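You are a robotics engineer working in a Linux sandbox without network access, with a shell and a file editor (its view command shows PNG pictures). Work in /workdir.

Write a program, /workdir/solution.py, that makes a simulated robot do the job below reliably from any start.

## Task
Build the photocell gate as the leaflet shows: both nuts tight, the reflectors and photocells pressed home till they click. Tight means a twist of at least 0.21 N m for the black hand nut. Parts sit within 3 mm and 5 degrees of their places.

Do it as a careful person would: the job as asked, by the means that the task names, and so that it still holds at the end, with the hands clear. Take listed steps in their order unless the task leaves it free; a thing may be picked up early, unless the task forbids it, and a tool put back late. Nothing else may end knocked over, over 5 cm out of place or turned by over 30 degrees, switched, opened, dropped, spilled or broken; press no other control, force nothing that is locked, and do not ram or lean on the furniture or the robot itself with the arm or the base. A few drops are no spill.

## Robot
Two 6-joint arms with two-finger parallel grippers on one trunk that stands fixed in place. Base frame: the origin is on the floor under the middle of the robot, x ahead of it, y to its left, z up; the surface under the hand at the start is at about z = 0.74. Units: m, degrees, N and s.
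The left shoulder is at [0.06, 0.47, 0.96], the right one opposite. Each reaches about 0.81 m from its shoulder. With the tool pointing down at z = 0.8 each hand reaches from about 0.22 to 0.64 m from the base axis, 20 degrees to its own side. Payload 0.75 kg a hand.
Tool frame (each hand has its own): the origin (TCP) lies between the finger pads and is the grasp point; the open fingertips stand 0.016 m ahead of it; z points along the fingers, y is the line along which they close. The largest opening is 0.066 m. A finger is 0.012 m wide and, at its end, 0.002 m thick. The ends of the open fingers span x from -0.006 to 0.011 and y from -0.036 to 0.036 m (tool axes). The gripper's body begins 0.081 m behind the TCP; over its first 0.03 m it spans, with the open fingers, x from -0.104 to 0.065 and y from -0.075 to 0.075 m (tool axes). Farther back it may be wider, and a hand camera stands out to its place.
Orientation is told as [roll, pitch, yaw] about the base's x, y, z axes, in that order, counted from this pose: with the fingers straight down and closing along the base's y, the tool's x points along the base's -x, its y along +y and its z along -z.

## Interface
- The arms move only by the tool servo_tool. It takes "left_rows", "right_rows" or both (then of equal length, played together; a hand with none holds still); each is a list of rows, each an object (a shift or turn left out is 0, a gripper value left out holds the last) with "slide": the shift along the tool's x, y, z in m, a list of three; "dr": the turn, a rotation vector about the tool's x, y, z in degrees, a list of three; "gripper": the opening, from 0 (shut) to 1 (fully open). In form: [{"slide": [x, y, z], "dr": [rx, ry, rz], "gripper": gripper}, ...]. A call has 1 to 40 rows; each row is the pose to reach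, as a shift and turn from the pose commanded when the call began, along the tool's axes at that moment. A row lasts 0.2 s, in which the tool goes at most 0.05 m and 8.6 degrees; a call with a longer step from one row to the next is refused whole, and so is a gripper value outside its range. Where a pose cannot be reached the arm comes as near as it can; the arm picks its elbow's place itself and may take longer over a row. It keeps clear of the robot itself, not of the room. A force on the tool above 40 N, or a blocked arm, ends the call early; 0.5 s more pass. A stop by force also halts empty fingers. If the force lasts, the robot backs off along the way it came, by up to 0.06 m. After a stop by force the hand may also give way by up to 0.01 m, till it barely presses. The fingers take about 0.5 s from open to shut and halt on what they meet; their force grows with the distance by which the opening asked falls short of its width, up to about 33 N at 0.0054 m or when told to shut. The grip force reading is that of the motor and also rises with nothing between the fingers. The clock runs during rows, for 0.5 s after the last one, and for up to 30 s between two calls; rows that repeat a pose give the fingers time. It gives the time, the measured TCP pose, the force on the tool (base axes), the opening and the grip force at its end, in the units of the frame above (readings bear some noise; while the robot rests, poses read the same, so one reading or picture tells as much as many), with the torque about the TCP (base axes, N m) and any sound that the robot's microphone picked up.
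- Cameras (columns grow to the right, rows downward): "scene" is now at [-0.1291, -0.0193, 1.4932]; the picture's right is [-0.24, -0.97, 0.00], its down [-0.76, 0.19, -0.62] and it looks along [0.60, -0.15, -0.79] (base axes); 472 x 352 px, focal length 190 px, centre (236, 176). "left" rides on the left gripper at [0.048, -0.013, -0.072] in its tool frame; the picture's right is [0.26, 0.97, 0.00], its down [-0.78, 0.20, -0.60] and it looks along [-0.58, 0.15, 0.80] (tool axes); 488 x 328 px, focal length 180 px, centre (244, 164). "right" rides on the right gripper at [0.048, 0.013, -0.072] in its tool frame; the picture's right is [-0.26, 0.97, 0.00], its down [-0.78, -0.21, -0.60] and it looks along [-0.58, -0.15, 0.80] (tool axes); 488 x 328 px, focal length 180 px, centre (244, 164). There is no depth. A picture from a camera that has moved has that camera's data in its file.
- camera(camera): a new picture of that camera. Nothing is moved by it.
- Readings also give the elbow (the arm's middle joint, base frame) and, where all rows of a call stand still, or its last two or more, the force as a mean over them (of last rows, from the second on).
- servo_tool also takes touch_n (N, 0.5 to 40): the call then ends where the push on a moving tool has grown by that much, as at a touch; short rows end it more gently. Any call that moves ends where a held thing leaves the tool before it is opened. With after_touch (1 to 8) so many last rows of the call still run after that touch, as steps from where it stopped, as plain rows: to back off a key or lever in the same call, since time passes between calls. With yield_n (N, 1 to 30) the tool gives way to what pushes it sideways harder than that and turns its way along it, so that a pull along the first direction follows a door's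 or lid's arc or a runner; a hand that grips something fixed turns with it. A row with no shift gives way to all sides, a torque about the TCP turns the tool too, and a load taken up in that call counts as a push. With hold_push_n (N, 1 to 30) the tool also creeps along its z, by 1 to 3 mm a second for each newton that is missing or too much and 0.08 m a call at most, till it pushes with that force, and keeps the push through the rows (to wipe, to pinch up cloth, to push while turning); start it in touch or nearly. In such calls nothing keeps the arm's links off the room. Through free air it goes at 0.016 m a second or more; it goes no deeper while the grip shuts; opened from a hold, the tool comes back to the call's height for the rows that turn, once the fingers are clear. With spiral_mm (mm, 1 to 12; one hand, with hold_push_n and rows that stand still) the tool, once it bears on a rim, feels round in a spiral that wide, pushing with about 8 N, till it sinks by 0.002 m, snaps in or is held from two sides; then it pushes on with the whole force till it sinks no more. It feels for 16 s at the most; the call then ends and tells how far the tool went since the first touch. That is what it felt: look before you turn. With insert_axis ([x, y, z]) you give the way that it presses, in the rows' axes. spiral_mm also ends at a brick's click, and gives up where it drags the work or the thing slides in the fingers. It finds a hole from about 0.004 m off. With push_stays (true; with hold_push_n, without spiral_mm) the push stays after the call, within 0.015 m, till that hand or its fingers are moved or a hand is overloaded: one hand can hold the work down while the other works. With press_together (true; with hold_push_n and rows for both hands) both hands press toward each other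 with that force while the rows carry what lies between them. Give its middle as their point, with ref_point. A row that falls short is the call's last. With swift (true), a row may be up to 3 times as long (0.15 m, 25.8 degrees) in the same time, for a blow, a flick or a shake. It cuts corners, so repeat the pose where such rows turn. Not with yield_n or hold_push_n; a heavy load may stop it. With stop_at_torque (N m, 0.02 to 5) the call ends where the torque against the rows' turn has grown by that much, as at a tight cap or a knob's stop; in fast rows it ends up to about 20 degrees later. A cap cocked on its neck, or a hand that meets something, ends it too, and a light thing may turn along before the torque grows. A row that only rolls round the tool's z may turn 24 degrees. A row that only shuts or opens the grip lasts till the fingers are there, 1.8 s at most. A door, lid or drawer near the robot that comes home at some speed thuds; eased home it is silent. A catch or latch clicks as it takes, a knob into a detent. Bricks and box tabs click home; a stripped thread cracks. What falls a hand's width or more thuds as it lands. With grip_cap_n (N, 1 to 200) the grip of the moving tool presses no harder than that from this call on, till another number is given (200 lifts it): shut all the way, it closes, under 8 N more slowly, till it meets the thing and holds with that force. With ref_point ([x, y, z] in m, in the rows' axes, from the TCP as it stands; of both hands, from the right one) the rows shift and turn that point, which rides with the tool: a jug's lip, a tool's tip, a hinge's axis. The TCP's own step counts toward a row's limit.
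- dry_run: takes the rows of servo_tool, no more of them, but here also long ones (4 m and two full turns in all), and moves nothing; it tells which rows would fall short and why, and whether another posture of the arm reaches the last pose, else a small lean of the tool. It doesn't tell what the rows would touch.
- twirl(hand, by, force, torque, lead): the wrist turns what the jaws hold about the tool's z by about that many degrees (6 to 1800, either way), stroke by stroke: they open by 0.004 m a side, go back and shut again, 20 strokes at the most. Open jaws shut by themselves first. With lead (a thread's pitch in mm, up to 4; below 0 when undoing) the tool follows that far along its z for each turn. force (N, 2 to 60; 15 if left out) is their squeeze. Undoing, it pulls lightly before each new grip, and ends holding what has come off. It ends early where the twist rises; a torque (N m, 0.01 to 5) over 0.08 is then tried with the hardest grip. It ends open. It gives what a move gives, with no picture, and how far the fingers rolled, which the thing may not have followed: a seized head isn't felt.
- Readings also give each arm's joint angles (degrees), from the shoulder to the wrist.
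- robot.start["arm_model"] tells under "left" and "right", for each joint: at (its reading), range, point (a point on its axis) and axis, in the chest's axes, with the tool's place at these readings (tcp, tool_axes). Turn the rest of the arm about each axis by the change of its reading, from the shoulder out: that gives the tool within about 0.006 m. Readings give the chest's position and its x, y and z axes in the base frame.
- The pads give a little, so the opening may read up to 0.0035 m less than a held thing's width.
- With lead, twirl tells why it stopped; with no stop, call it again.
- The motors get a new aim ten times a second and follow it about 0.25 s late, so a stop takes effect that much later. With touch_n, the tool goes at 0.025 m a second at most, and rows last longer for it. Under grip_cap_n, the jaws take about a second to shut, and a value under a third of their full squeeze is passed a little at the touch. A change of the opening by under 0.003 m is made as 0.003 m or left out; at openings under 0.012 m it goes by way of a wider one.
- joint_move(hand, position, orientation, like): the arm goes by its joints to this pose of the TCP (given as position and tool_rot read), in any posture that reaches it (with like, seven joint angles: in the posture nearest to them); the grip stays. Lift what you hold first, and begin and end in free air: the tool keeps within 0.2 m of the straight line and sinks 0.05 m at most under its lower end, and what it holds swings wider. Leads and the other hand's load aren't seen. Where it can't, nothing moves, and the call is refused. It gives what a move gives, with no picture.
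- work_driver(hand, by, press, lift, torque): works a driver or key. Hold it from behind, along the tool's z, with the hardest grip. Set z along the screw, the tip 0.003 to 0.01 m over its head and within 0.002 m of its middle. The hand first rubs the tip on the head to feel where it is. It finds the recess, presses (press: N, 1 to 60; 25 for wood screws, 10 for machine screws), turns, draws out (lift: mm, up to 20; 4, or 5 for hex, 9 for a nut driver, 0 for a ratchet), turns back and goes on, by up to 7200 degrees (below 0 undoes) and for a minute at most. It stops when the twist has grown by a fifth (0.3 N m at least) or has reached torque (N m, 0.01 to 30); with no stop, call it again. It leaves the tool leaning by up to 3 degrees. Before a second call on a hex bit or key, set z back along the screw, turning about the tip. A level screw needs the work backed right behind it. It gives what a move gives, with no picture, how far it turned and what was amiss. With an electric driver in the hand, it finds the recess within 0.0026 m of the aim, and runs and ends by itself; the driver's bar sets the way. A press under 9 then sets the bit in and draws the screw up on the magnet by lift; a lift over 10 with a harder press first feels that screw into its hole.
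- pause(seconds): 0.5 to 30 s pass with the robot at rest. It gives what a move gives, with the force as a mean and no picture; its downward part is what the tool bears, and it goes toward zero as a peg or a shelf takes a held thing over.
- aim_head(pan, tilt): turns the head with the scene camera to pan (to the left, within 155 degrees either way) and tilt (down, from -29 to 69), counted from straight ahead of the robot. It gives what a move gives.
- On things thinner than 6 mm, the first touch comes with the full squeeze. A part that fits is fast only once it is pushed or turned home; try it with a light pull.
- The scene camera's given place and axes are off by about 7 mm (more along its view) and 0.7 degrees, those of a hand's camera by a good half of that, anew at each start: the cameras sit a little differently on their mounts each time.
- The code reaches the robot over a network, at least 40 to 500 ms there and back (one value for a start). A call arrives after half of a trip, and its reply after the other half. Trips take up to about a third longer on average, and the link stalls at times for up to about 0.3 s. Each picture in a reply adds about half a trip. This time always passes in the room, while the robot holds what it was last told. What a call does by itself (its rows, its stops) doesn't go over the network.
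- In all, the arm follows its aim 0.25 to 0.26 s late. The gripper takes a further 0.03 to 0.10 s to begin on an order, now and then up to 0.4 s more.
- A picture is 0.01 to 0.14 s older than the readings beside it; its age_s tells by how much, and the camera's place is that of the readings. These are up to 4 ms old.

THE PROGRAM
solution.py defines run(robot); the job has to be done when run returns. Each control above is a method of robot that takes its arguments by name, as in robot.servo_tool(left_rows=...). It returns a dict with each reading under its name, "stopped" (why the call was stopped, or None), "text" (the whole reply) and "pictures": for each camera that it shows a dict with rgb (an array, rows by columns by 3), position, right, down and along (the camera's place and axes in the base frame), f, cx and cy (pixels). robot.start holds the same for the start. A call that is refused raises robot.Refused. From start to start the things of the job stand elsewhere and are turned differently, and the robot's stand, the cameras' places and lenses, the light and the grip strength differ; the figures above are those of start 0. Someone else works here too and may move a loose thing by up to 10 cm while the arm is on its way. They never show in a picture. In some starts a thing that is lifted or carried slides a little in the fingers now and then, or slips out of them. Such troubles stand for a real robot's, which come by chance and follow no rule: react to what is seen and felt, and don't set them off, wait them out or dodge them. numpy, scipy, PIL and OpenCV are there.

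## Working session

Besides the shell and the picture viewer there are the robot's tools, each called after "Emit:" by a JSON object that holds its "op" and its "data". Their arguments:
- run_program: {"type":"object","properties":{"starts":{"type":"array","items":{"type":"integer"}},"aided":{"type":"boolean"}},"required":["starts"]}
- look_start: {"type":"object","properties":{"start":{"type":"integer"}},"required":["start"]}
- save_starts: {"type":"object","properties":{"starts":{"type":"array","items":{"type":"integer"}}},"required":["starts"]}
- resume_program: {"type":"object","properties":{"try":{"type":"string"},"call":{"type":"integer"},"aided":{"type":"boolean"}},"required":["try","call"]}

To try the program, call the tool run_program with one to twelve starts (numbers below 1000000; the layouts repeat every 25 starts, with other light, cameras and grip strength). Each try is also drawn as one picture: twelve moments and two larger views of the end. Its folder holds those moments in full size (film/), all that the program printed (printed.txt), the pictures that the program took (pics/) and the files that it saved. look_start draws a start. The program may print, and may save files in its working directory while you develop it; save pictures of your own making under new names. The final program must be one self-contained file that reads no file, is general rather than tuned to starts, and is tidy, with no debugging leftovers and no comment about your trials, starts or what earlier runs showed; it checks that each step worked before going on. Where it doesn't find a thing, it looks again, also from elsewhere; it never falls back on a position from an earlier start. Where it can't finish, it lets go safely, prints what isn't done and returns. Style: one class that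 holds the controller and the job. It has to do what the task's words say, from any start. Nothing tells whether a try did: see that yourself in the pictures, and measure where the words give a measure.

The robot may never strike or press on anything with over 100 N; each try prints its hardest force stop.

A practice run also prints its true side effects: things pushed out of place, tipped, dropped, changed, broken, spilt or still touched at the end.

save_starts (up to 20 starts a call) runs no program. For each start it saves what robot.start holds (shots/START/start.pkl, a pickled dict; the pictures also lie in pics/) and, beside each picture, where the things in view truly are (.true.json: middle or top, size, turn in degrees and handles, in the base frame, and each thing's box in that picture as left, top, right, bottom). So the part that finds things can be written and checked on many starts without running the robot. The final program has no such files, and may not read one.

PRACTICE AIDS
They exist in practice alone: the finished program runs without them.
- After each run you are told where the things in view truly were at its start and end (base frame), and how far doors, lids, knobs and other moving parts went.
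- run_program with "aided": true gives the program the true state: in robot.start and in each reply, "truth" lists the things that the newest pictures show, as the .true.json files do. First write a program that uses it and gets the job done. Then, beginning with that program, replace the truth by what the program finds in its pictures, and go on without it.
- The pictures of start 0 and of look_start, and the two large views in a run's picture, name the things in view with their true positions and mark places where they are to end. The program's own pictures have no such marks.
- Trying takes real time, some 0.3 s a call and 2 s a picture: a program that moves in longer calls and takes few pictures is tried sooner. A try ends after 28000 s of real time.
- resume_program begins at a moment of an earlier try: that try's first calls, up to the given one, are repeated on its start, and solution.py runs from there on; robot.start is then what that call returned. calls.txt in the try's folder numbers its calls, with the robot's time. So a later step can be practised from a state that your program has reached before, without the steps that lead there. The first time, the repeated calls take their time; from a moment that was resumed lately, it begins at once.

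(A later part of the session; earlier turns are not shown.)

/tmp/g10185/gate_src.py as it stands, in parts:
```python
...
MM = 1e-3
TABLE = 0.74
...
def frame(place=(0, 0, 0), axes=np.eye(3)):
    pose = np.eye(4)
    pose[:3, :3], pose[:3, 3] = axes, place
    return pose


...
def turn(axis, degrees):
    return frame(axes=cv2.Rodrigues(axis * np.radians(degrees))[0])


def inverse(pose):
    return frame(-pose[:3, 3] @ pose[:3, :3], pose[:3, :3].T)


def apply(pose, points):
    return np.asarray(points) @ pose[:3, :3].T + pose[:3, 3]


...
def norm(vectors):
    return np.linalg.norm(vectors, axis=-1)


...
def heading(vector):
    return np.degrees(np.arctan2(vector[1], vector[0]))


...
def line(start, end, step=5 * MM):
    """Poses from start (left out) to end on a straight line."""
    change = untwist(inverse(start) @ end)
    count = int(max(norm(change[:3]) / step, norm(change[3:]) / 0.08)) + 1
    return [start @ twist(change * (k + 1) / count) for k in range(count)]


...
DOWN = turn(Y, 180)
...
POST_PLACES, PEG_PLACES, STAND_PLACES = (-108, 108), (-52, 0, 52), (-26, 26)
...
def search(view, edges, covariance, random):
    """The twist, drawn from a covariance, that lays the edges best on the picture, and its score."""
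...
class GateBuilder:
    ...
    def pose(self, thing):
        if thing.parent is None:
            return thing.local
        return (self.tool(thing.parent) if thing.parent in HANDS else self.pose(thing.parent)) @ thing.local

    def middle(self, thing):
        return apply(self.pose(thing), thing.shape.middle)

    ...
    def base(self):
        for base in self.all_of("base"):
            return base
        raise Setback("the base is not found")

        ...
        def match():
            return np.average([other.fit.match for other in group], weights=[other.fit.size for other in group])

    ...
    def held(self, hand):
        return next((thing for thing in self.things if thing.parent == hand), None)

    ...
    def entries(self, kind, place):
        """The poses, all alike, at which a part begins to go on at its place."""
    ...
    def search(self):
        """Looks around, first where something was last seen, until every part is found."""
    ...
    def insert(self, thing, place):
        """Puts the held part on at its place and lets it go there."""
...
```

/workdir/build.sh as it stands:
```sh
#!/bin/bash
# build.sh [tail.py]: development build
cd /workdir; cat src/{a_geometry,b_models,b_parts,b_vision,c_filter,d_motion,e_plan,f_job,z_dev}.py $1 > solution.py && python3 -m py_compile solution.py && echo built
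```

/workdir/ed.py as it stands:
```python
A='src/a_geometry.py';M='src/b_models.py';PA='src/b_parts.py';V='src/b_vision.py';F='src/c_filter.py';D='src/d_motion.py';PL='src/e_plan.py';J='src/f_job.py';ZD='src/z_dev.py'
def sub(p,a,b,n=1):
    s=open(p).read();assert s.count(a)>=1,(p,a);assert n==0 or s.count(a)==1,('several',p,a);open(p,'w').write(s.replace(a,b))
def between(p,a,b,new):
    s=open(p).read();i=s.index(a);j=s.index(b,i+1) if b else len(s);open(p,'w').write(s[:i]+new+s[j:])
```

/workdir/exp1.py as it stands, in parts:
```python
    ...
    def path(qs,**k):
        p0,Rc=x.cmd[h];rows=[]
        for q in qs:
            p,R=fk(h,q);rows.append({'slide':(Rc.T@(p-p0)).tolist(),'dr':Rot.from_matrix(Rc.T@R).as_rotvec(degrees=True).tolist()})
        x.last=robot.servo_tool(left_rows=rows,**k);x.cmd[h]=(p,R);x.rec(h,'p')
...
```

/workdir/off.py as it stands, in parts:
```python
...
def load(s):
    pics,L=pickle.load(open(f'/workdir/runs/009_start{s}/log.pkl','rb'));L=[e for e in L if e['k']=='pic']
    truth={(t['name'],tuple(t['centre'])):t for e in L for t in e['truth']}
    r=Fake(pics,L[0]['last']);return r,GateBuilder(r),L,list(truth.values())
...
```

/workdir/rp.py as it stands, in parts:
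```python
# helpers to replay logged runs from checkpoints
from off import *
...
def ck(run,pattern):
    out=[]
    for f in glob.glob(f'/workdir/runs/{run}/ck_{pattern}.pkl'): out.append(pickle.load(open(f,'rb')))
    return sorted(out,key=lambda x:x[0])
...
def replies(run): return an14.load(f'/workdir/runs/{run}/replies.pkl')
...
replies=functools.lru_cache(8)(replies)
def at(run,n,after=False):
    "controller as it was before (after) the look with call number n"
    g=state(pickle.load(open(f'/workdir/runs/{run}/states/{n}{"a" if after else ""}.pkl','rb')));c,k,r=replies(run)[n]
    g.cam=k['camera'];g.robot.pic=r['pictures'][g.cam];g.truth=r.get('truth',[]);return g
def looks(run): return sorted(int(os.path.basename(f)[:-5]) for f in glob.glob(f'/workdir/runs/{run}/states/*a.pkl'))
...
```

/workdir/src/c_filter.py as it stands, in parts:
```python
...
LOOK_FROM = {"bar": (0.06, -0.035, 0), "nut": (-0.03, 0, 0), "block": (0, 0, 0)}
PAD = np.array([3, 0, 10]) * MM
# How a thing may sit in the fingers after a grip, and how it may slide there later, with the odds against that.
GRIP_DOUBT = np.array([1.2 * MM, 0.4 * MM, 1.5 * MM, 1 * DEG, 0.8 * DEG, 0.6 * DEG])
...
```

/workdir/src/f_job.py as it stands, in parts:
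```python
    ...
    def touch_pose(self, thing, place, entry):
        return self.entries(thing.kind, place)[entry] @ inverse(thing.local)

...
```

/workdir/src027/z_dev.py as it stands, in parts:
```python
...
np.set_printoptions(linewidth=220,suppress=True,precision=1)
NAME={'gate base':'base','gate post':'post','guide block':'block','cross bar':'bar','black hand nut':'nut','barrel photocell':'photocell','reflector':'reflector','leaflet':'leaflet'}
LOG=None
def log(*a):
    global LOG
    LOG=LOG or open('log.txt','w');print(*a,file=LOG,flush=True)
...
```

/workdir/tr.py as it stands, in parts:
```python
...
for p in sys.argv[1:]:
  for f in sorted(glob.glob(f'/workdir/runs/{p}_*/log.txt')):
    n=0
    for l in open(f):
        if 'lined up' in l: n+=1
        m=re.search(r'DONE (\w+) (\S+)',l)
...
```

View /tmp/m.png

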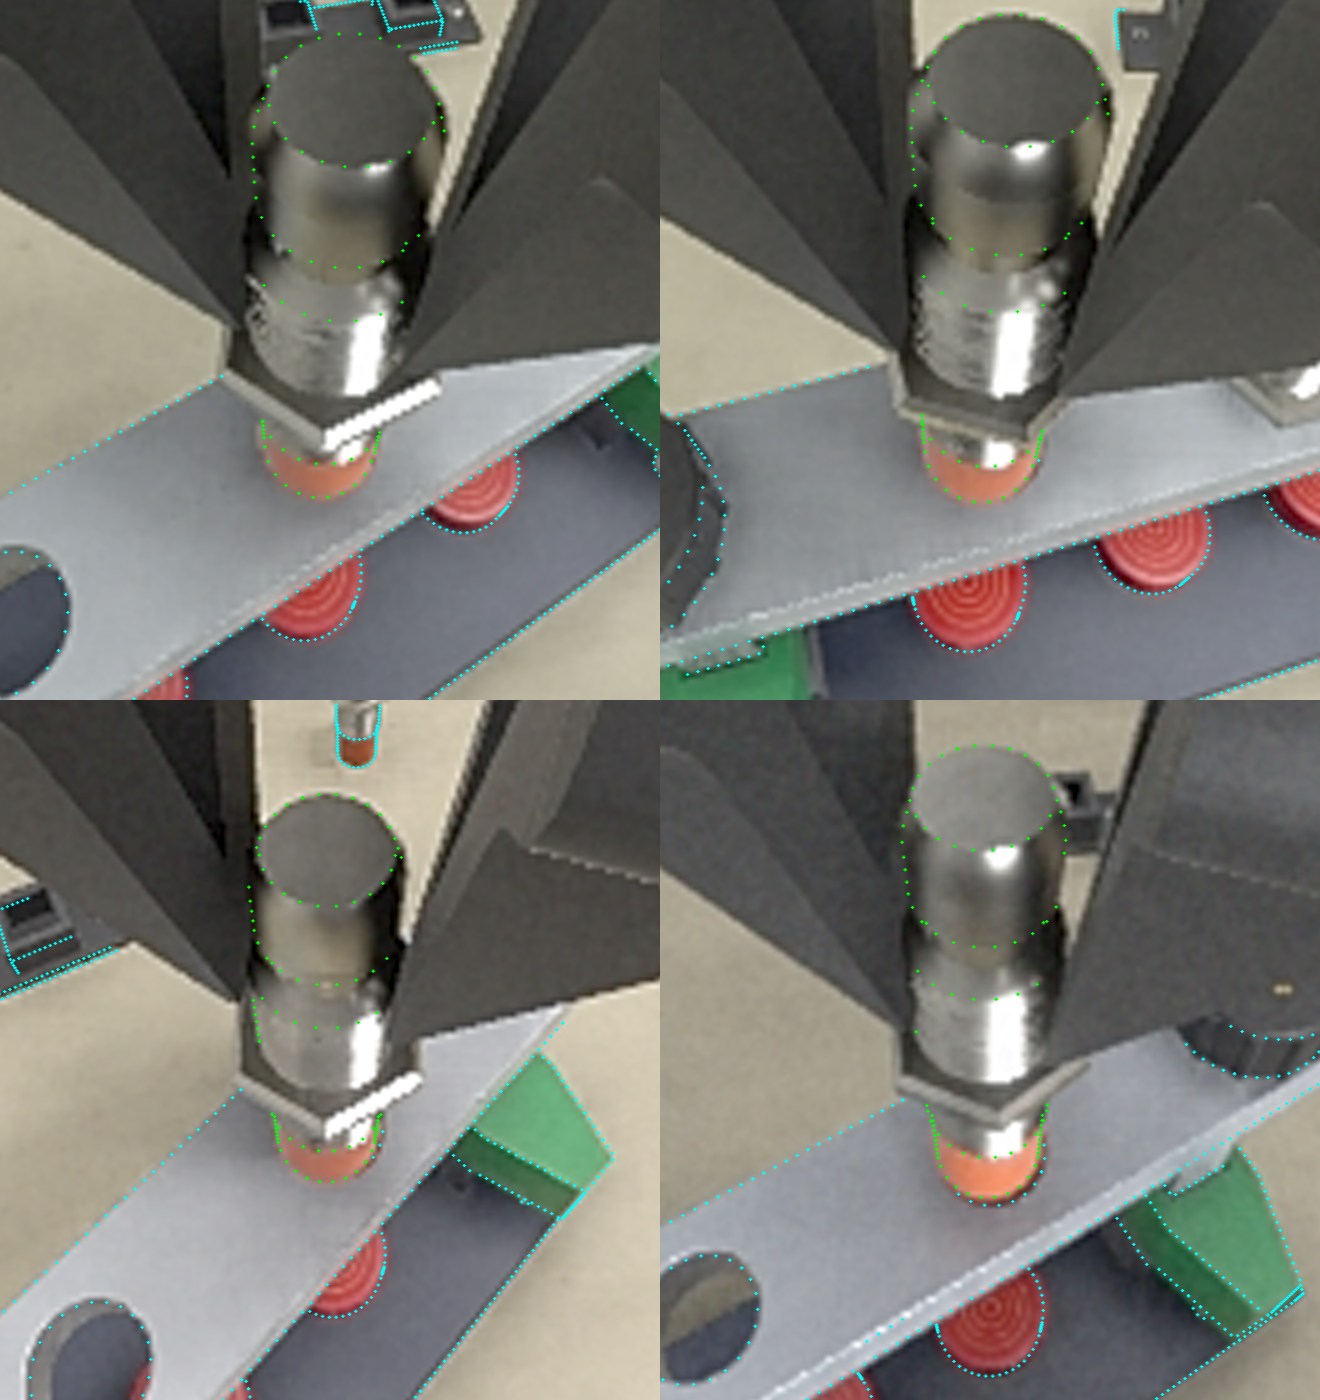

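```bash
cd /workdir; cat > /tmp/a.py <<'E'
import sys,time,re,glob;sys.path.insert(0,'/workdir')
from rp import *
np.set_printoptions(precision=1,suppress=True)
kind=sys.argv[1];name={v:k for k,v in NAME.items()}[kind]
for run in sys.argv[2:]:
    L=looks(run);txt=open(f'runs/{run}/log.txt').read().split('\n');R=replies(run);print(run)
    for i,l in enumerate(txt):
        if 'lined up' in l and f'{kind} est' in l:
            n0=int(re.match(r'\[(\d+)',l)[1]);n=max(k for k in L if k<=n0);g=at(run,n,True);t=g.held('left')
            res=next(x for x in txt[i:] if 'feel_in' in x).split('feel_in')[1]
            T=g.truth;b=[x for x in T if x['name']=='gate base'];c=[x for x in T if x['name']==name]
            if not b or not c: continue
            x=min(c,key=lambda x:norm(np.array(x['centre'])-g.middle(t)));yaw=heading(g.base.local[:3,0])
            B=g.base.local;tb=frame([*b[0]['centre'][:2],TABLE])@turn(Z,yaw)
            tool=inverse(B)@g.tool('left');est=apply(inverse(B),g.middle(t));true=apply(inverse(tb),x['centre'])
            e=(true-est)@tool[:3,:3]*1e3;foot=(inverse(B)@g.pose(t))[:3,3]
            g.reading={**g.reading,**R[n0][2]} if R[n0][0]!='camera' else g.reading;foot2=(inverse(B)@g.pose(t))[:3,3]
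            place=np.array([min(PEG_PLACES,key=lambda p:abs(p*MM-foot[0]))*MM,0,0])
            n1=int(re.match(r'\[(\d+)',next(x for x in txt[i:] if 'feel_in' in x))[1]);g.reading={**g.reading,**R[n0+1][2]};foot3=(inverse(B)@g.pose(t))[:3,3]
            print(' ',n,'err(tool)',e,'foot at picture',((foot-place)@tool[:3,:3]*1e3)[:2],'settled',((foot2-place)@tool[:3,:3]*1e3)[:2],'touch',((foot3-place)@tool[:3,:3]*1e3)[:2],'%.1f'%(foot3[2]*1e3),res)
E
python3 /tmp/a.py photocell 030_start77 027_start55 030_start83 030_start93 030_start79
```

```text
030_start77
  652 err(tool) [ 2.4 -0.  -1.3] foot at picture [-0.2 -0.4] settled [-0.2 -0.4] touch [-0.2  0.4] 141.6  False sunk 1.3
  657 err(tool) [ 2.6 -0.3 -0.6] foot at picture [1.3 0.8] settled [-0.7  0.4] touch [-0.1 -0.3] 141.8  False sunk 0.6
  667 err(tool) [ 2.3 -0.  -1.5] foot at picture [-7.7 -0.7] settled [-7.7 -0.7] touch [-7.7  0.2] 141.4  True sunk 9.8
  714 err(tool) [ 2.4 -1.1 -0.7] foot at picture [ 0.7 -2.4] settled [-0.4 -2.4] touch [ 0.8 -1.7] 142.0  False sunk 1.1
  720 err(tool) [ 2.1 -0.9 -1.6] foot at picture [-3.  -3.8] settled [-1.5 -2.2] touch [-1.  -2.7] 141.8  False sunk 1.5
  727 err(tool) [ 2.4 -0.4 -1.2] foot at picture [-0.2 -3. ] settled [-1.8 -1.2] touch [-1.1 -0.6] 141.5  False sunk 5.9
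  735 err(tool) [ 2.6 -1.4 -1.3] foot at picture [-1.2 -2.3] settled [-1.1 -1.9] touch [ 0.2 -0.7] 141.2  False sunk 1.7
  743 err(tool) [ 2.  -0.4 -1.7] foot at picture [-1.9 -3.1] settled [-3.4 -2.1] touch [-3.2 -1.9] 141.4  False sunk 1.9
  749 err(tool) [ 2.3 -1.5 -1.9] foot at picture [-1.8  0.5] settled [-3.8  2.3] touch [-2.1  1.7] 141.1  False sunk 1.3
  756 err(tool) [ 2.4 -0.5 -2.2] foot at picture [-5.4 -1.7] settled [-7.  -1.9] touch [-6.3 -2.2] 144.7  False sunk 1.4
  766 err(tool) [ 2.  -0.7 -2. ] foot at picture [-13.2   0.9] settled [-13.2   0.9] touch [-11.7   0.2] 140.2  True sunk 8.5
  809 err(tool) [ 2.6 -0.1 -1.3] foot at picture [ 0.8 -1.9] settled [ 0.5 -2.4] touch [ 0.8 -3.1] 142.7  False sunk 1.8
  817 err(tool) [ 2.6  0.6 -2. ] foot at picture [-1.1 -2.4] settled [-0.8 -2.5] touch [-0.3 -1.8] 142.7  False sunk 1.8
  828 err(tool) [ 3.1 -0.4 -1.4] foot at picture [-1.9 -0.3] settled [-1.9 -0.3] touch [-1.  -0.8] 142.4  False sunk 2.1
  834 err(tool) [ 2.4  0.2 -2.4] foot at picture [-0.2 -2. ] settled [-1.5 -0.1] touch [-0.7 -0.8] 141.9  False sunk 1.6
  841 err(tool) [ 2.5  0.1 -2.3] foot at picture [-5.6 -1.1] settled [-5.6 -1.1] touch [-4.2 -1.4] 142.0  False sunk 2.2
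  847 err(tool) [ 2.9  0.4 -2.1] foot at picture [-5.2  2.1] settled [-5.7  1.8] touch [-3.8  2.3] 142.1  False sunk 2.2
  855 err(tool) [ 2.4  0.  -2. ] foot at picture [-2.8 -3.6] settled [-4.9 -1.8] touch [-3.7 -1.7] 141.0  False sunk 1.9
  865 err(tool) [ 2.4  0.2 -1.4] foot at picture [-8.7 -0. ] settled [-11.6   1.2] touch [-9.7  0. ] 141.5  True sunk 8.6
027_start55
  624 err(tool) [ 1.9 -0.6 -1.1] foot at picture [ 4.8 -0.4] settled [ 3.7 -0.9] touch [ 4.3 -0.7] 140.8  False sunk 1.4
  630 err(tool) [ 1.8 -0.2 -1.7] foot at picture [ 3.8 -1.6] settled [ 1.8 -1.5] touch [ 3.2 -0.9] 140.7  False sunk 1.7
  640 err(tool) [ 0.8  0.3 -1.5] foot at picture [0.7 0.6] settled [-1.2  0.8] touch [0.3 0. ] 140.5  False sunk 1.7
  648 err(tool) [ 1.2  0.5 -1.7] foot at picture [ 1. -1.] settled [-1.9 -2.2] touch [ 0.1 -1.4] 140.9  False sunk 1.6
  655 err(tool) [ 1.3 -0.2 -1.3] foot at picture [-6.6 -2.5] settled [-8.8 -2.8] touch [-7.2 -1.6] 139.8  True sunk 12.2
  706 err(tool) [ 1.9 -0.6 -1.5] foot at picture [2.8 1.9] settled [1.1 1.2] touch [1.5 0.7] 140.2  True sunk 10.1
  750 err(tool) [ 2.4 -0.9 -2.4] foot at picture [1.2 0.3] settled [1.2 0.3] touch [ 1.9 -0.2] 140.6  False sunk 1.6
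  755 err(tool) [ 2.7  0.2 -2.3] foot at picture [-1.7 -1.6] settled [-1.4 -1.1] touch [ 0.4 -1.2] 140.1  False sunk 1.9
  762 err(tool) [ 1.7  0.9 -2.6] foot at picture [-4.2 -1. ] settled [-4.2  0.9] touch [-1.3  0.4] 140.2  False sunk 1.9
  771 err(tool) [ 1.5  0.1 -3. ] foot at picture [-2.  -1.2] settled [-4.8  0.8] touch [-3.2 -0.9] 141.2  False sunk 1.7
  778 err(tool) [ 1.6  0.5 -2.5] foot at picture [-10.6   0. ] settled [-12.2  -0.1] touch [-8.6 -0.6] 139.8  False sunk 2.2
  788 err(tool) [ 1.7  0.2 -2.8] foot at picture [-7.9  1.4] settled [-9.   2.8] touch [-8.4  2.5] 142.2  False sunk -0.3
  798 err(tool) [ 1.  -0.  -1.5] foot at picture [-15.4  -2.2] settled [-15.4  -2.2] touch [-12.1  -2.4] 140.7  False sunk 1.0
  803 err(tool) [ 1.2 -0.  -2.4] foot at picture [-17.2  -1.1] settled [-17.9  -0.1] touch [-15.7   0. ] 140.9  True sunk 10.0
030_start83
  595 err(tool) [ 2.6  0.3 -2.4] foot at picture [-0.8 -1.2] settled [-0.8 -1.2] touch [-1.4 -0.6] 141.0  False sunk 2.3
  600 err(tool) [ 1.9  0.6 -2.8] foot at picture [ 0.7 -1.1] settled [-1.9 -1. ] touch [-0.5 -0.9] 141.2  False sunk 1.9
  610 err(tool) [ 1.6  1.5 -0.9] foot at picture [-7.1 -1.2] settled [-8.4 -0.5] touch [-6.9  0.9] 141.2  False sunk 1.2
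  616 err(tool) [ 1.7 -0.  -1.7] foot at picture [-5.1  0.6] settled [-7.  -0.1] touch [-5.   0.5] 142.0  False sunk 1.0
  624 err(tool) [ 2.2  0.6 -0.8] foot at picture [-14.4  -2. ] settled [-14.4  -2. ] touch [-13.7  -2.7] 141.3  False sunk 1.1
  629 err(tool) [ 1.5 -0.1 -0.6] foot at picture [-9.3 -0.3] settled [-14.2   0.6] touch [-12.6   1.2] 141.5  False sunk 0.9
  637 err(tool) [ 1.2  0.8 -1.6] foot at picture [-17.1  -0.2] settled [-20.3  -1.6] touch [-18.5  -1.7] 141.6  False sunk 1.0
  645 err(tool) [ 1.4  0.9 -1. ] foot at picture [-26.6  -0.9] settled [-26.7  -0.7] touch [-25.    0.3] 140.9  True sunk 8.2
  704 err(tool) [ 1.9 -0.1 -2.2] foot at picture [0.8 2.8] settled [0.8 2.8] touch [1.  2.6] 140.0  True sunk 8.6
  753 err(tool) [ 2.1  0.1 -1.2] foot at picture [-2.8 -0.6] settled [-2.6 -1.4] touch [-2.5 -1.4] 143.0  False sunk 0.9
  759 err(tool) [ 1.4  0.8 -2. ] foot at picture [-2.9 -0.5] settled [-4.5 -0.3] touch [-3.5 -0. ] 142.2  True sunk 9.5
030_start93
  728 err(tool) [ 2.9  0.2 -1.9] foot at picture [-0.3 -0.8] settled [ 1.2 -1.2] touch [-0.2 -0.6] 141.3  True sunk 8.2
  777 err(tool) [ 4.6 -0.8 -1.8] foot at picture [ 0.4 -0.3] settled [ 1. -1.] touch [ 0.3 -0.3] 141.0  False sunk 2.2
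  787 err(tool) [ 4.7 -0.9 -2. ] foot at picture [ 0.1 -2.2] settled [ 0.7 -1.8] touch [ 0.  -0.9] 141.6  False sunk 1.5
  793 err(tool) [ 4.1 -0.2 -2.8] foot at picture [1.8 0. ] settled [ 0.4 -0.9] touch [ 0.6 -1.1] 141.2  False sunk 2.0
  800 err(tool) [ 3.  -0.6 -2.6] foot at picture [-0.5 -2.1] settled [-3.3 -1.7] touch [-3.9 -0.6] 141.3  True sunk 8.1
  850 err(tool) [ 3.8 -0.8 -1.9] foot at picture [ 2.  -1.2] settled [ 2.  -1.2] touch [ 1.2 -1.3] 140.9  False sunk 1.7
  855 err(tool) [ 3.4 -1.4 -2.5] foot at picture [ 0.7 -2. ] settled [ 0.2 -1.9] touch [-0.3 -1.3] 141.8  False sunk 1.6
  864 err(tool) [ 3.3 -0.8 -2.5] foot at picture [-1.9 -2.5] settled [-3.4 -1.6] touch [-2.8 -2. ] 141.4  False sunk 1.9
  872 err(tool) [ 2.4 -0.7 -1.7] foot at picture [-3.8 -1.3] settled [-5.5 -1.3] touch [-5.7  0.5] 141.0  True sunk 10.8
030_start79
  616 err(tool) [-0.2 -0.7 -2.8] foot at picture [0.2 0.9] settled [0.  0.7] touch [-0.1  1.3] 141.1  True sunk 11.4
  665 err(tool) [ 1.2 -0.1 -2.2] foot at picture [-0.5  3.9] settled [0.2 3.5] touch [0.7 3.4] 140.2  True sunk 8.7
  711 err(tool) [ 1.   0.3 -1.7] foot at picture [-0.2  4.4] settled [-0.2  4.4] touch [0.8 4. ] 140.2  True sunk 8.0
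```

```bash
cd /workdir; cat > bias.py <<'E'
import sys,time,re,glob;sys.path.insert(0,'/workdir')
from rp import *
np.set_printoptions(precision=1,suppress=True)
out=[]
for run in sorted(os.path.basename(d) for p in sys.argv[1:] for d in glob.glob(f'runs/{p}_*')):
    L=looks(run);txt=open(f'runs/{run}/log.txt').read().split('\n');R=replies(run);k=0
    for i,l in enumerate(txt):
        if 'checkpoint' in l: k=0;m=re.search(r'checkpoint ([a-z]+)(-?\d+)',l);kind,place=m[1],int(m[2])
        if 'lined up' in l:
            n0=int(re.match(r'\[(\d+)',l)[1]);n=max(k for k in L if k<=n0);g=at(run,n,True);t=g.held('left')
            j=next((j for j in range(i,len(txt)) if 'feel_in' in txt[j] or 'SETBACK' in txt[j]),None)
            if j is None or 'SETBACK' in txt[j]: continue
            ok='True' in txt[j];beared=any('bear' in x for x in txt[i:j])
            T=g.truth;b=[x for x in T if x['name']=='gate base'];c=[x for x in T if NAME.get(x['name'])==kind]
            H=turn(Z,heading(g.tool('left')[:3,1])-90)@DOWN;e=np.full(3,np.nan)
            if b and c:
                x=min(c,key=lambda x:norm(np.array(x['centre'])-g.middle(t)));e=(np.array(x['centre'])-[*b[0]['centre'][:2],TABLE]-g.middle(t)+g.base.local[:3,3])@H[:3,:3]*1e3
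            hole=g.entries(kind,place)[0][:3,3];g.reading={**g.reading,**R[n0][2]} if R[n0][0]!='camera' else g.reading
            f0=(g.pose(t)[:3,3]-hole)@H[:3,:3]*1e3
            g.reading={**g.reading,**R[n0+1][2]};f1=(g.pose(t)[:3,3]-hole)@H[:3,:3]*1e3
            out.append((run,kind,k,ok,beared,e,f0,f1));k+=1
    replies.cache_clear()
pickle.dump(out,open('/tmp/bias.pkl','wb'))
E
export OMP_NUM_THREADS=1 OPENBLAS_NUM_THREADS=1; python3 bias.py 026 027 030; cat > /tmp/b.py <<'E'
import pickle,numpy as np,cv2
np.set_printoptions(precision=1,suppress=True)
o=pickle.load(open('/tmp/bias.pkl','rb'))
im=np.full((800,1200,3),255,np.uint8)
for i,kind in enumerate(('reflector','post','block','bar','nut','photocell')):
    r=[x for x in o if x[1]==kind];f=[x for x in r if x[2]==0];E=np.array([x[5] for x in f])
    print(kind,len(f),'first ok',sum(x[3] for x in f),'without circling',sum(x[3] and not x[4] for x in f),'err mean',np.nanmean(E,0),'sd',np.nanstd(E,0),'settled',np.mean([x[6] for x in f],0),np.std([x[6] for x in f],0),'touch',np.mean([x[7] for x in f],0))
    c=np.array([200+400*(i%3),200+400*(i//3)]);cv2.putText(im,kind,tuple(map(int,c-[190,175])),0,.6,(0,0,0))
    for q in range(-4,5): cv2.line(im,(int(c[0]+40*q),int(c[1]-160)),(int(c[0]+40*q),int(c[1]+160)),(220,220,220) if q else (0,0,0));cv2.line(im,(int(c[0]-160),int(c[1]+40*q)),(int(c[0]+160),int(c[1]+40*q)),(220,220,220) if q else (0,0,0))
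    for x in r: cv2.circle(im,tuple(map(int,c+40*x[7][:2].clip(-4.5,4.5))),4,(0,0,255) if not x[3] else (0,160,255) if x[4] else (0,160,0),-1 if x[2]==0 else 1)
cv2.imwrite('/tmp/m.png',im)
E
python3 /tmp/b.py
```

```text
reflector 110 first ok 108 without circling 42 err mean [-0.1  0.3 -0.8] sd [1.  0.9 0.5] settled [-0.   0.1 -5. ] [0.5 0.4 1. ] touch [-0.7  0.1  0.5]
post 68 first ok 68 without circling 47 err mean [ 0.5  0.2 -1.9] sd [1.2 1.  0.6] settled [-0.   0.1 -4.6] [0.6 0.5 1.2] touch [-0.  -0.1  1.2]
block 67 first ok 65 without circling 54 err mean [ 0.5 -0.1 -2.4] sd [1.2 0.9 0.6] settled [-0.  -0.  -4.7] [0.4 0.4 1.1] touch [-0.1 -0.   1. ]
bar 33 first ok 19 without circling 11 err mean [ 0.5  0.4 -0. ] sd [0.9 1.  0.6] settled [ 0.1  0.  -3.7] [0.4 0.4 1.1] touch [0. 0. 1.]
nut 64 first ok 60 without circling 48 err mean [ 0.2  0.3 -0.7] sd [1.  1.1 0.6] settled [ 0.1 -0.  -4.7] [0.5 0.4 1.1] touch [-0.   0.1  0.7]
photocell 96 first ok 68 without circling 68 err mean [ 1.5 -0.2 -1.8] sd [1.1 0.9 0.6] settled [ 0.   0.1 -4.8] [0.4 0.5 1. ] touch [0.2 0.2 0.9]
```

View /tmp/m.png

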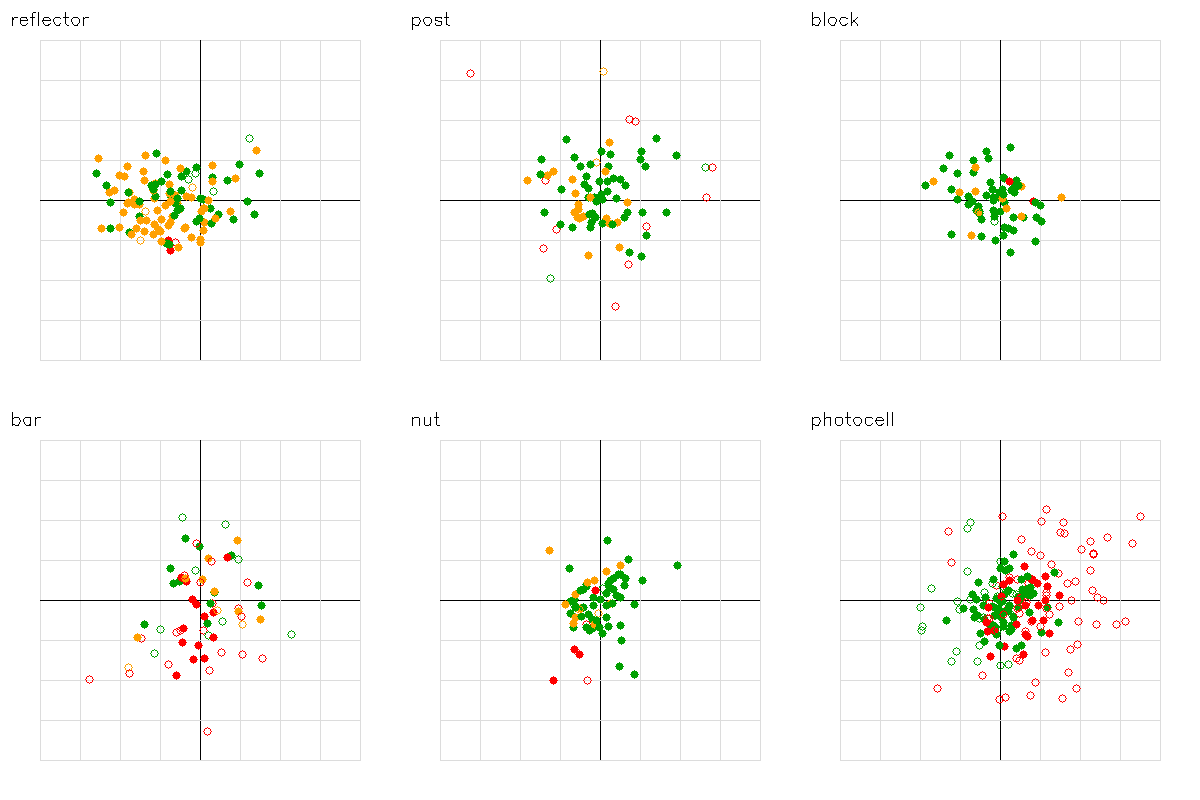

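```bash
cd /workdir; python3 - <<'E'
from ed import *
sub(F,'''PAD = np.array([3, 0, 10]) * MM
''','''# Parts whose foot is seen from one side only, and by how much that misleads along the tool's x.
AIM_OFF = {"photocell": -1.2 * MM, "reflector": 0.5 * MM}
PAD = np.array([3, 0, 10]) * MM
''')
sub(J,"return self.entries(thing.kind, place)[entry] @ inverse(thing.local)","return self.entries(thing.kind, place)[entry] @ inverse(thing.local) @ frame(X * AIM_OFF.get(thing.kind, 0))")
E
./build.sh; for r in 027_start49 027_start61 030_start87 030_start93 030_start90; do echo == $r; sed -n '/checkpoint bar0/,/DONE bar/p' runs/$r/log.txt | grep -v "settle\|checkpoint\|tow" | sed 's/z-axis//; s/ fit .*TRUE/ TRUE/' | cut -c1-170; done
```

```text
built
== 027_start49
[308 623s] pick left bar (487,102,740 y-168 t0) lean 0
[317 639s]   holds 31.6 in hand off [-1.  -0.  -1.6 -0.8 -1.1  0.2] 0.92 0.97
[327 658s]   lined up [0. 0.] bar est [  0.6   0.7 168.7]  [ 0.1 -0. ] yaw 0.0 TRUE [  1.9   1.1 170. ] tilt 1 yaw 0
[333 670s]     bear 12 w 2 moved [-0.9  1.2 -2.5] foot [  0.7  -1.9 143.8] [2.9, -0.8, 6.4]
[335 676s]     bear 12 w 4 moved [-1.   2.3 -1.8] foot [ -0.8  -3.4 141.6] [-1.6, 2.0, 4.9]
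[336 678s]   feel_in False sunk 14.8
[339 682s]   SLID bar [-0.3 -0.  -0.7 -0.4  6.6 -0.1] 1 0.87 0.96
[343 689s]   lined up [0. 0.] bar est [  1.1   0.2 168.1]  [0.4 0.1] yaw 0.1 TRUE [ -0.5  -0.8 170. ] tilt 7 yaw 0
[346 697s]     bear 12 w 2 moved [-0.5  0.3 -0.3] foot [  0.3  -0.2 155.8] [4.4, -1.8, 12.6]
[348 703s]     bear 12 w 4 moved [-1.7  1.  -0.8] foot [  0.8  -1.6 155.1] [-1.3, 0.3, 9.8]
[349 704s]   feel_in False sunk 0.9
[352 707s]   lined up [-0.7  1. ] bar est [  1.2  -0.9 169.3]  [ 0.1 -0.4] yaw 0.1 TRUE [  2.2  -0.3 170. ] tilt 2 yaw 0
[361 724s]     bear 12 w 2 moved [-2.8  0.2 -1.7] foot [  2.8  -1.7 141.4] [0.0, -0.3, 7.3]
[363 730s]     bear 12 w 4 moved [-2.1  0.7 -0.6] foot [  3.1  -2.7 140.6] [-1.0, 1.3, 9.2]
[364 732s]   feel_in False sunk 15.7
[367 736s]   SLID bar [ 0.2 -0.  -0.7  0.  -7.7 -0. ] 1 0.91 0.97
[368 739s]   lined up [-0.1 -1.5] bar est [  2.    1.6 168.1]  [ 0.1 -0.3] yaw 0.3 TRUE [  3.1  -0.8 169. ] tilt 7 yaw 0
[371 746s]     bear 12 w 2 moved [-1.4  0.5 -0.1] foot [  1.7   0.  155.8] [-1.8, 0.6, 9.4]
[373 752s]     bear 12 w 4 moved [-0.8  1.  -0.5] foot [  1.8   0.  155.2] [2.7, 0.3, 10.7]
[374 753s]   feel_in False sunk 1.1
[380 762s]   lined up [1.3 1.1] bar est [ -1.3   0.2 169.4]  [ 0.5 -0.6] yaw 0.4 TRUE [  0.8  -0.5 170. ] tilt 1 yaw 0
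[388 777s]     bear 12 w 2 moved [-5.2  1.4 -7.8] foot [  2.4  -3.6 136.1] [3.6, 0.0, 0.8]
[388 777s]   feel_in True sunk 20.2
[390 780s]     bear 12 w 0 moved [-0.5 -0.  -0.7] foot [  3.3  -3.7 127.3] [1.7, -1.2, 7.8]
[391 781s]     bear 0 w 0 moved [ 0.1 -0.1  0.1] foot [  3.3  -3.5 127.4] [1.7, -1.2, -3.5]
[391 781s]   press_home True sunk 28.9
[395 787s]   accept? bar est [  0.9  -0.8 135.3]  [-0.1 -0.1] yaw -0.2 TRUE [  0.8  -0.5 135. ] tilt 0 yaw -1
[395 787s] DONE bar 0
== 027_start61
[349 619s] pick left bar (471,77,740 y131 t0) lean 0
[360 635s]   holds 31.7 in hand off [-0.5 -0.   1.2 -0.7 -0.2 -0.2] 0.91 0.94
[366 650s]   lined up [0. 0.] bar est [  0.1  -0.8 168.1]  [-0.1 -0.1] yaw 0.8 TRUE [  1.7  -1.4 168. ] tilt 1 yaw 1
[372 660s]     bear 12 w 2 moved [-1.2 -2.2 -2.3] foot [ -2.7  -0.6 144.3] [0.4, -0.3, 8.7]
[374 666s]     bear 12 w 4 moved [ 0.2 -2.6 -1.3] foot [ -5.2  -1.2 142.8] [1.2, -1.5, 9.5]
[375 668s]   feel_in False sunk 13.5
[378 671s]   SLID bar [-0.3  0.  -0.3 -0.2  7.1 -0.2] 1 0.89 0.94
[383 679s]   lined up [0. 0.] bar est [ -0.8  -0.6 168.4]  [ 0.5 -0. ] yaw 1.0 TRUE [ -0.2  -1.  169. ] tilt 7 yaw 1
[386 686s]     bear 12 w 2 moved [-2.4 -0.2 -0.4] foot [ -0.3  -0.7 156.7] [-2.6, 0.3, 9.1]
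[388 691s]     bear 12 w 4 moved [ 0.2 -0.  -0.6] foot [ -0.5  -2.2 156.3] [3.1, -0.8, 10.5]
[389 692s]   feel_in False sunk 0.2
[397 703s]   lined up [1.1 0.4] bar est [  0.3  -2.5 169.6]  [ 0.2 -0.3] yaw 0.1 TRUE [  1.1  -4.3 169. ] tilt 1 yaw 0
[400 710s]     bear 12 w 2 moved [-0.6  0.2 -0.3] foot [ -0.6  -3.6 156.7] [4.2, -0.5, 12.8]
[402 716s]     bear 12 w 4 moved [ 0.6  0.2 -0.8] foot [ -1.   -5.2 156.1] [2.0, -0.1, 12.9]
[403 717s]   feel_in False sunk 0.2
[411 727s]   lined up [-1.3  0.6] bar est [ -0.   -0.  169.7]  [ 0.2 -0. ] yaw -0.2 TRUE [  1.7  -1.4 169. ] tilt 1 yaw 0
[414 734s]     bear 12 w 2 moved [ 0.1 -0.4 -0.3] foot [ -0.4  -1.4 156.5] [2.6, 0.0, 11.3]
[416 740s]     bear 12 w 4 moved [ 0.1  0.2 -0.7] foot [ -0.   -1.5 155.9] [0.2, 0.0, 10.7]
[417 741s]   feel_in False sunk 0.2
[421 746s]   lined up [ 0.6 -1.6] bar est [ -2.   -1.3 167.7]  [0.3 0. ] yaw 0.8 TRUE [  0.4  -3.1 167. ] tilt 0 yaw 1
[427 756s]     bear 12 w 2 moved [-1.6  1.9 -3.6] foot [  0.3  -1.8 142.8] [-0.3, 0.0, 7.8]
[429 762s]     bear 12 w 4 moved [-1.2  1.4 -0.7] foot [  1.   -2.8 142.2] [4.1, 0.0, 11.8]
[430 764s]   feel_in False sunk 14.1
[433 767s]   SLID bar [-0.  -0.  -0.7 -0.  -7.5 -0.2] 1 0.90 0.95
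[435 770s]   lined up [0.7 1.8] bar est [  1.3  -1.7 166.5]  [ 0.2 -0.1] yaw 0.9 TRUE [  2.1  -4.5 169. ] tilt 7 yaw 1
[441 781s]     bear 12 w 2 moved [-0.9  0.5 -1.2] foot [  1.7  -2.4 142.8] [-3.3, 0.3, 9.8]
[443 786s]     bear 12 w 4 moved [-0.7 -0.  -0.3] foot [  1.8  -2.7 142.3] [1.1, 0.7, 10.6]
[444 787s]   feel_in False sunk 13.8
[447 791s]   SLID bar [ 0.1  0.  -0.5 -0.2 -7.2 -0. ] 1 0.89 0.96
[450 796s]   lined up [-1.9 -1. ] bar est [ -0.6   1.4 167. ]  [-0.2  0. ] yaw 0.6 TRUE [  0.8  -1.2 170. ] tilt 7 yaw 1
[455 802s]   feel_in True sunk 21.3
[457 805s]     bear 12 w 0 moved [ 0.2  0.  -0.1] foot [ -2.   -0.2 128. ] [-2.2, 1.3, 11.0]
[458 806s]     bear 0 w 0 moved [-0.   0.1  0.2] foot [ -1.9  -0.2 128.2] [-0.3, 0.9, -0.3]
[458 806s]   press_home True sunk 28.2
[462 810s]   accept? bar est [ -0.5   0.2 136. ]  [-0.3  0.2] yaw 0.3 TRUE [ -1.    0.2 135. ] tilt 0 yaw 0
[462 810s] DONE bar 0
== 030_start87
[370 698s] pick left bar (518,100,740 y112 t0) lean 10
[380 712s]   holds 31.6 in hand off [-0.2 -0.2 -2.1 -0.2 -1.  -0.1] 0.87 0.86
[387 728s]   lined up [0. 0.] bar est [ -1.8   0.3 167.2]  [-0.3 -0.3] yaw -0.4 TRUE [ -2.2  -0.5 168. ] tilt 0 yaw 0
[390 734s]     bear 12 w 2 moved [-0.2  0.  -0.2] foot [ -2.1  -1.4 156.3] [3.9, -2.1, 12.6]
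[392 740s]     bear 12 w 4 moved [ 0.6 -0.6 -0.3] foot [ -3.1  -2.7 156. ] [1.7, 0.7, 11.1]
[393 741s]   feel_in False sunk 0.7
[397 746s]   lined up [0. 0.] bar est [ -1.    0.7 167.4]  [-0.4 -0.2] yaw 0.2 TRUE [ -1.9   0.5 168. ] tilt 1 yaw 0
[400 753s]     bear 12 w 2 moved [ 0.2  0.2 -0.2] foot [ -2.2  -1.7 156.4] [1.1, 0.3, 13.5]
[402 758s]     bear 12 w 4 moved [-0.1  1.  -0.4] foot [ -1.7  -2.1 156.1] [-0.5, 2.0, 10.6]
[403 760s]   feel_in False sunk 0.5
[408 766s]   lined up [1.1 0.4] bar est [ -1.2  -0.8 169.7]  [-0.2 -0.3] yaw -0.1 TRUE [ -2.2  -0.5 170. ] tilt 0 yaw 0
[411 773s]     bear 12 w 2 moved [-0.7 -0.  -0.2] foot [ -2.2  -2.8 156.6] [-0.2, 1.1, 12.3]
[413 778s]     bear 12 w 4 moved [ 0.  -1.1 -0.4] foot [ -4.2  -3.9 156.3] [-1.2, 1.8, 13.7]
[414 780s]   feel_in False sunk 0.6
[418 785s]   lined up [-1.3  0.6] bar est [ -0.6   1.2 170.6]  [-0.3  0.2] yaw -0.4 TRUE [ -2.4   2.7 171. ] tilt 0 yaw 0
[421 792s]     bear 12 w 2 moved [-0.3 -0.1 -0.3] foot [ -1.6   0.2 156.4] [0.4, -0.1, 12.0]
[423 797s]     bear 12 w 4 moved [ 0.7  0.  -0.3] foot [ -2.1  -1.2 156.1] [1.6, -0.3, 10.6]
[424 799s]   feel_in False sunk 0.6
[428 803s]   lined up [ 0.7 -1.6] bar est [ -2.9   0.4 167.9]  [-0.8  0.5] yaw -0.2 TRUE [ -3.6   1.9 168. ] tilt 1 yaw 0
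[431 810s]     bear 12 w 2 moved [-0.7  0.5 -0.5] foot [ -3.9  -1.8 156.4] [2.9, -1.1, 10.8]
[433 816s]     bear 12 w 4 moved [-0.4  0.2 -0.6] foot [ -3.9  -1.3 155.9] [-0.3, 0.1, 9.6]
[434 817s]   feel_in False sunk 0.7
[437 820s]   lined up [0.6 1.8] bar est [ -0.1  -0.5 169. ]  [-0.3 -0.1] yaw -0.4 TRUE [ -0.7   1.2 169. ] tilt 0 yaw 0
[441 825s]   feel_in True sunk 19.8
[443 828s]     bear 12 w 0 moved [-0.4  0.1 -0.1] foot [  0.1  -2.4 128. ] [0.7, 0.1, 10.6]
[444 829s]     bear 0 w 0 moved [0.1 0.  0.1] foot [  0.1  -2.5 128.1] [-0.6, 0.4, -0.1]
[444 829s]   press_home True sunk 28.7
[448 834s]   accept? bar est [  0.   -0.7 135.4]  [-0.1 -0. ] yaw -0.4 TRUE [  0.   0. 135.] tilt 0 yaw 0
[448 834s] DONE bar 0
== 030_start93
[377 643s] pick left bar (505,121,740 y114 t0) lean 0
[386 656s]   holds 31.8 in hand off [-1.6 -0.1  0.3 -0.6 -0.5 -0.4] 0.90 0.97
[394 672s]   lined up [0. 0.] bar est [  0.7  -0.1 167.6]  [-0.2  0.1] yaw -0.0 TRUE [ -3.5  -2.8 166. ] tilt 1 yaw 0
[397 679s]     bear 12 w 2 moved [-0.3 -0.6 -0.4] foot [  0.6   0.6 156.4] [2.1, -1.3, 12.0]
[399 684s]     bear 12 w 4 moved [ 0.6  0.3 -0.6] foot [ -0.    1.6 155.9] [4.4, -0.8, 10.1]
[400 686s]   feel_in False sunk 0.2
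[403 688s]   lined up [0. 0.] bar est [  0.2  -0.8 168.2]  [0.4 0. ] yaw -0.3 TRUE [ -0.4  -3.1 168. ] tilt 0 yaw 0
[409 699s]     bear 12 w 2 moved [-0.5  1.5 -1.6] foot [ -1.6  -0.8 142.2] [-2.5, 1.6, 9.4]
[411 705s]     bear 12 w 4 moved [ 0.6  0.9 -0.7] foot [ -2.    1.4 141.6] [0.7, 0.9, 10.9]
[412 706s]   feel_in False sunk 14.6
[415 710s]   SLID bar [ 0.1 -0.1 -0.9 -0.4 -7.2  0.1] 1 0.87 0.97
[417 713s]   lined up [-1.2  0.1] bar est [ -0.1  -1.1 166.6]  [ 0. -0.] yaw -0.5 TRUE [ -2.5  -2.6 169. ] tilt 7 yaw 0
[420 720s]     bear 12 w 2 moved [-0.7 -0.5 -0.3] foot [  1.2   0.1 156.4] [-0.5, 0.4, 11.9]
[422 725s]     bear 12 w 4 moved [ 0.7 -0.6 -0.8] foot [  0.5   1.3 155.9] [2.5, -2.4, 11.6]
[423 726s]   feel_in False sunk 0.1
[429 734s]   lined up [ 1.  -1.1] bar est [  1.5   0.7 167.8]  [ 0.1 -0.3] yaw -0.2 TRUE [ -1.5  -2.4 168. ] tilt 1 yaw 0
[434 740s]   feel_in True sunk 18.2
[436 743s]     bear 12 w 0 moved [ 0.3 -0.4 -0.2] foot [  0.9   1.5 127.7] [-0.6, -0.2, 12.4]
[437 744s]     bear 0 w 0 moved [-0.1 -0.1  0.3] foot [  1.1   1.4 128. ] [0.8, -0.4, 0.7]
[437 744s]   press_home True sunk 28.2
[441 749s]   accept? bar est [ -0.6  -0.2 135.5]  [ 0.4 -0.3] yaw -0.0 TRUE [ -0.8  -1.2 135. ] tilt 0 yaw 0
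[441 749s] DONE bar 0
== 030_start90
[312 677s] pick left bar (523,69,740 y95 t0) lean 20
[322 696s]   holds 31.7 in hand off [-1.6 -0.2 -1.8 -0.4 -0.2  0.1] 0.90 0.96
[328 713s]   lined up [0. 0.] bar est [  0.1  -0.5 167.4]  [-0.3 -0.1] yaw -0.2 TRUE [  2.  -1. 168.] tilt 1 yaw 0
[335 727s]     bear 12 w 2 moved [-1.7  1.9 -2.5] foot [  1.    0.2 141.9] [3.0, -0.9, 8.4]
[337 733s]     bear 12 w 4 moved [-0.8  1.5 -0.7] foot [  1.6  -0.6 141.2] [3.2, -1.4, 8.7]
[338 735s]   feel_in False sunk 14.3
[341 739s]   SLID bar [-0.1  0.1 -0.6 -0.  -7.4  0. ] 1 0.87 0.96
[345 747s]   lined up [0. 0.] bar est [ -0.2   0.2 165.6]  [-0.3 -0.4] yaw 0.3 TRUE [  2.  -1. 169.] tilt 7 yaw 0
[351 759s]     bear 12 w 2 moved [-2.7 -0.  -1.8] foot [ -0.1   0.7 144.9] [0.9, -2.8, 7.2]
[354 763s]   feel_in True sunk 18.1
[356 767s]     bear 12 w 0 moved [-0.5  0.5 -0.1] foot [ -0.6  -0.9 127.6] [1.4, -2.0, 9.9]
[357 768s]     bear 0 w 0 moved [-0.1  0.1  0.2] foot [ -0.4  -0.8 127.8] [2.7, -3.4, -2.9]
[357 768s]   press_home True sunk 27.9
[361 774s]   accept? bar est [  0.3  -0.8 135.2]  [-0.1 -0. ] yaw -0.2 TRUE [  1.  -1. 135.] tilt 0 yaw 0
[361 774s] DONE bar 0
```

```bash
cd /workdir && ls && cat final.sh && wc -l src/*.py && ls runs | tail -5
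```

```text
__pycache__
an1.py
an10.py
an11.py
an12.py
an13.py
an14.py
an2.py
an20.py
an21.py
an22.py
an3.py
an4.py
an5.py
an6.py
an7.py
an8.py
an9.py
b1.py
b2.py
b3.py
bench.py
bias.py
build.sh
col.py
crop.py
dims.py
dims2.py
dims3.py
ed.py
ev.py
exp1.py
exp2.py
exp3.py
exp4.py
exp5.py
exp6.py
final.sh
fit15.pkl
he.npy
kin.py
lay.py
lib0.py
mont.py
off.py
pics
plantest.py
replay.py
rl.py
rp.py
runs
shots
sm.sh
solution.py
src
src022
src023
src026
src027
st1.py
start0
t1.py
t2.py
t3.py
t4.py
t5.py
t6.py
tr.py
vis0.py
#!/bin/bash
cd /workdir; cat src/{a_geometry,b_models,b_parts,b_vision,c_filter,d_motion,e_plan,f_job}.py > solution.py && python3 -m py_compile solution.py && echo built final; md5sum solution.py
   143 src/a_geometry.py
    77 src/b_models.py
    50 src/b_parts.py
   198 src/b_vision.py
   578 src/c_filter.py
   185 src/d_motion.py
   222 src/e_plan.py
   494 src/f_job.py
   122 src/z_dev.py
  2069 total
030_start83
030_start87
030_start89
030_start90
030_start93
```

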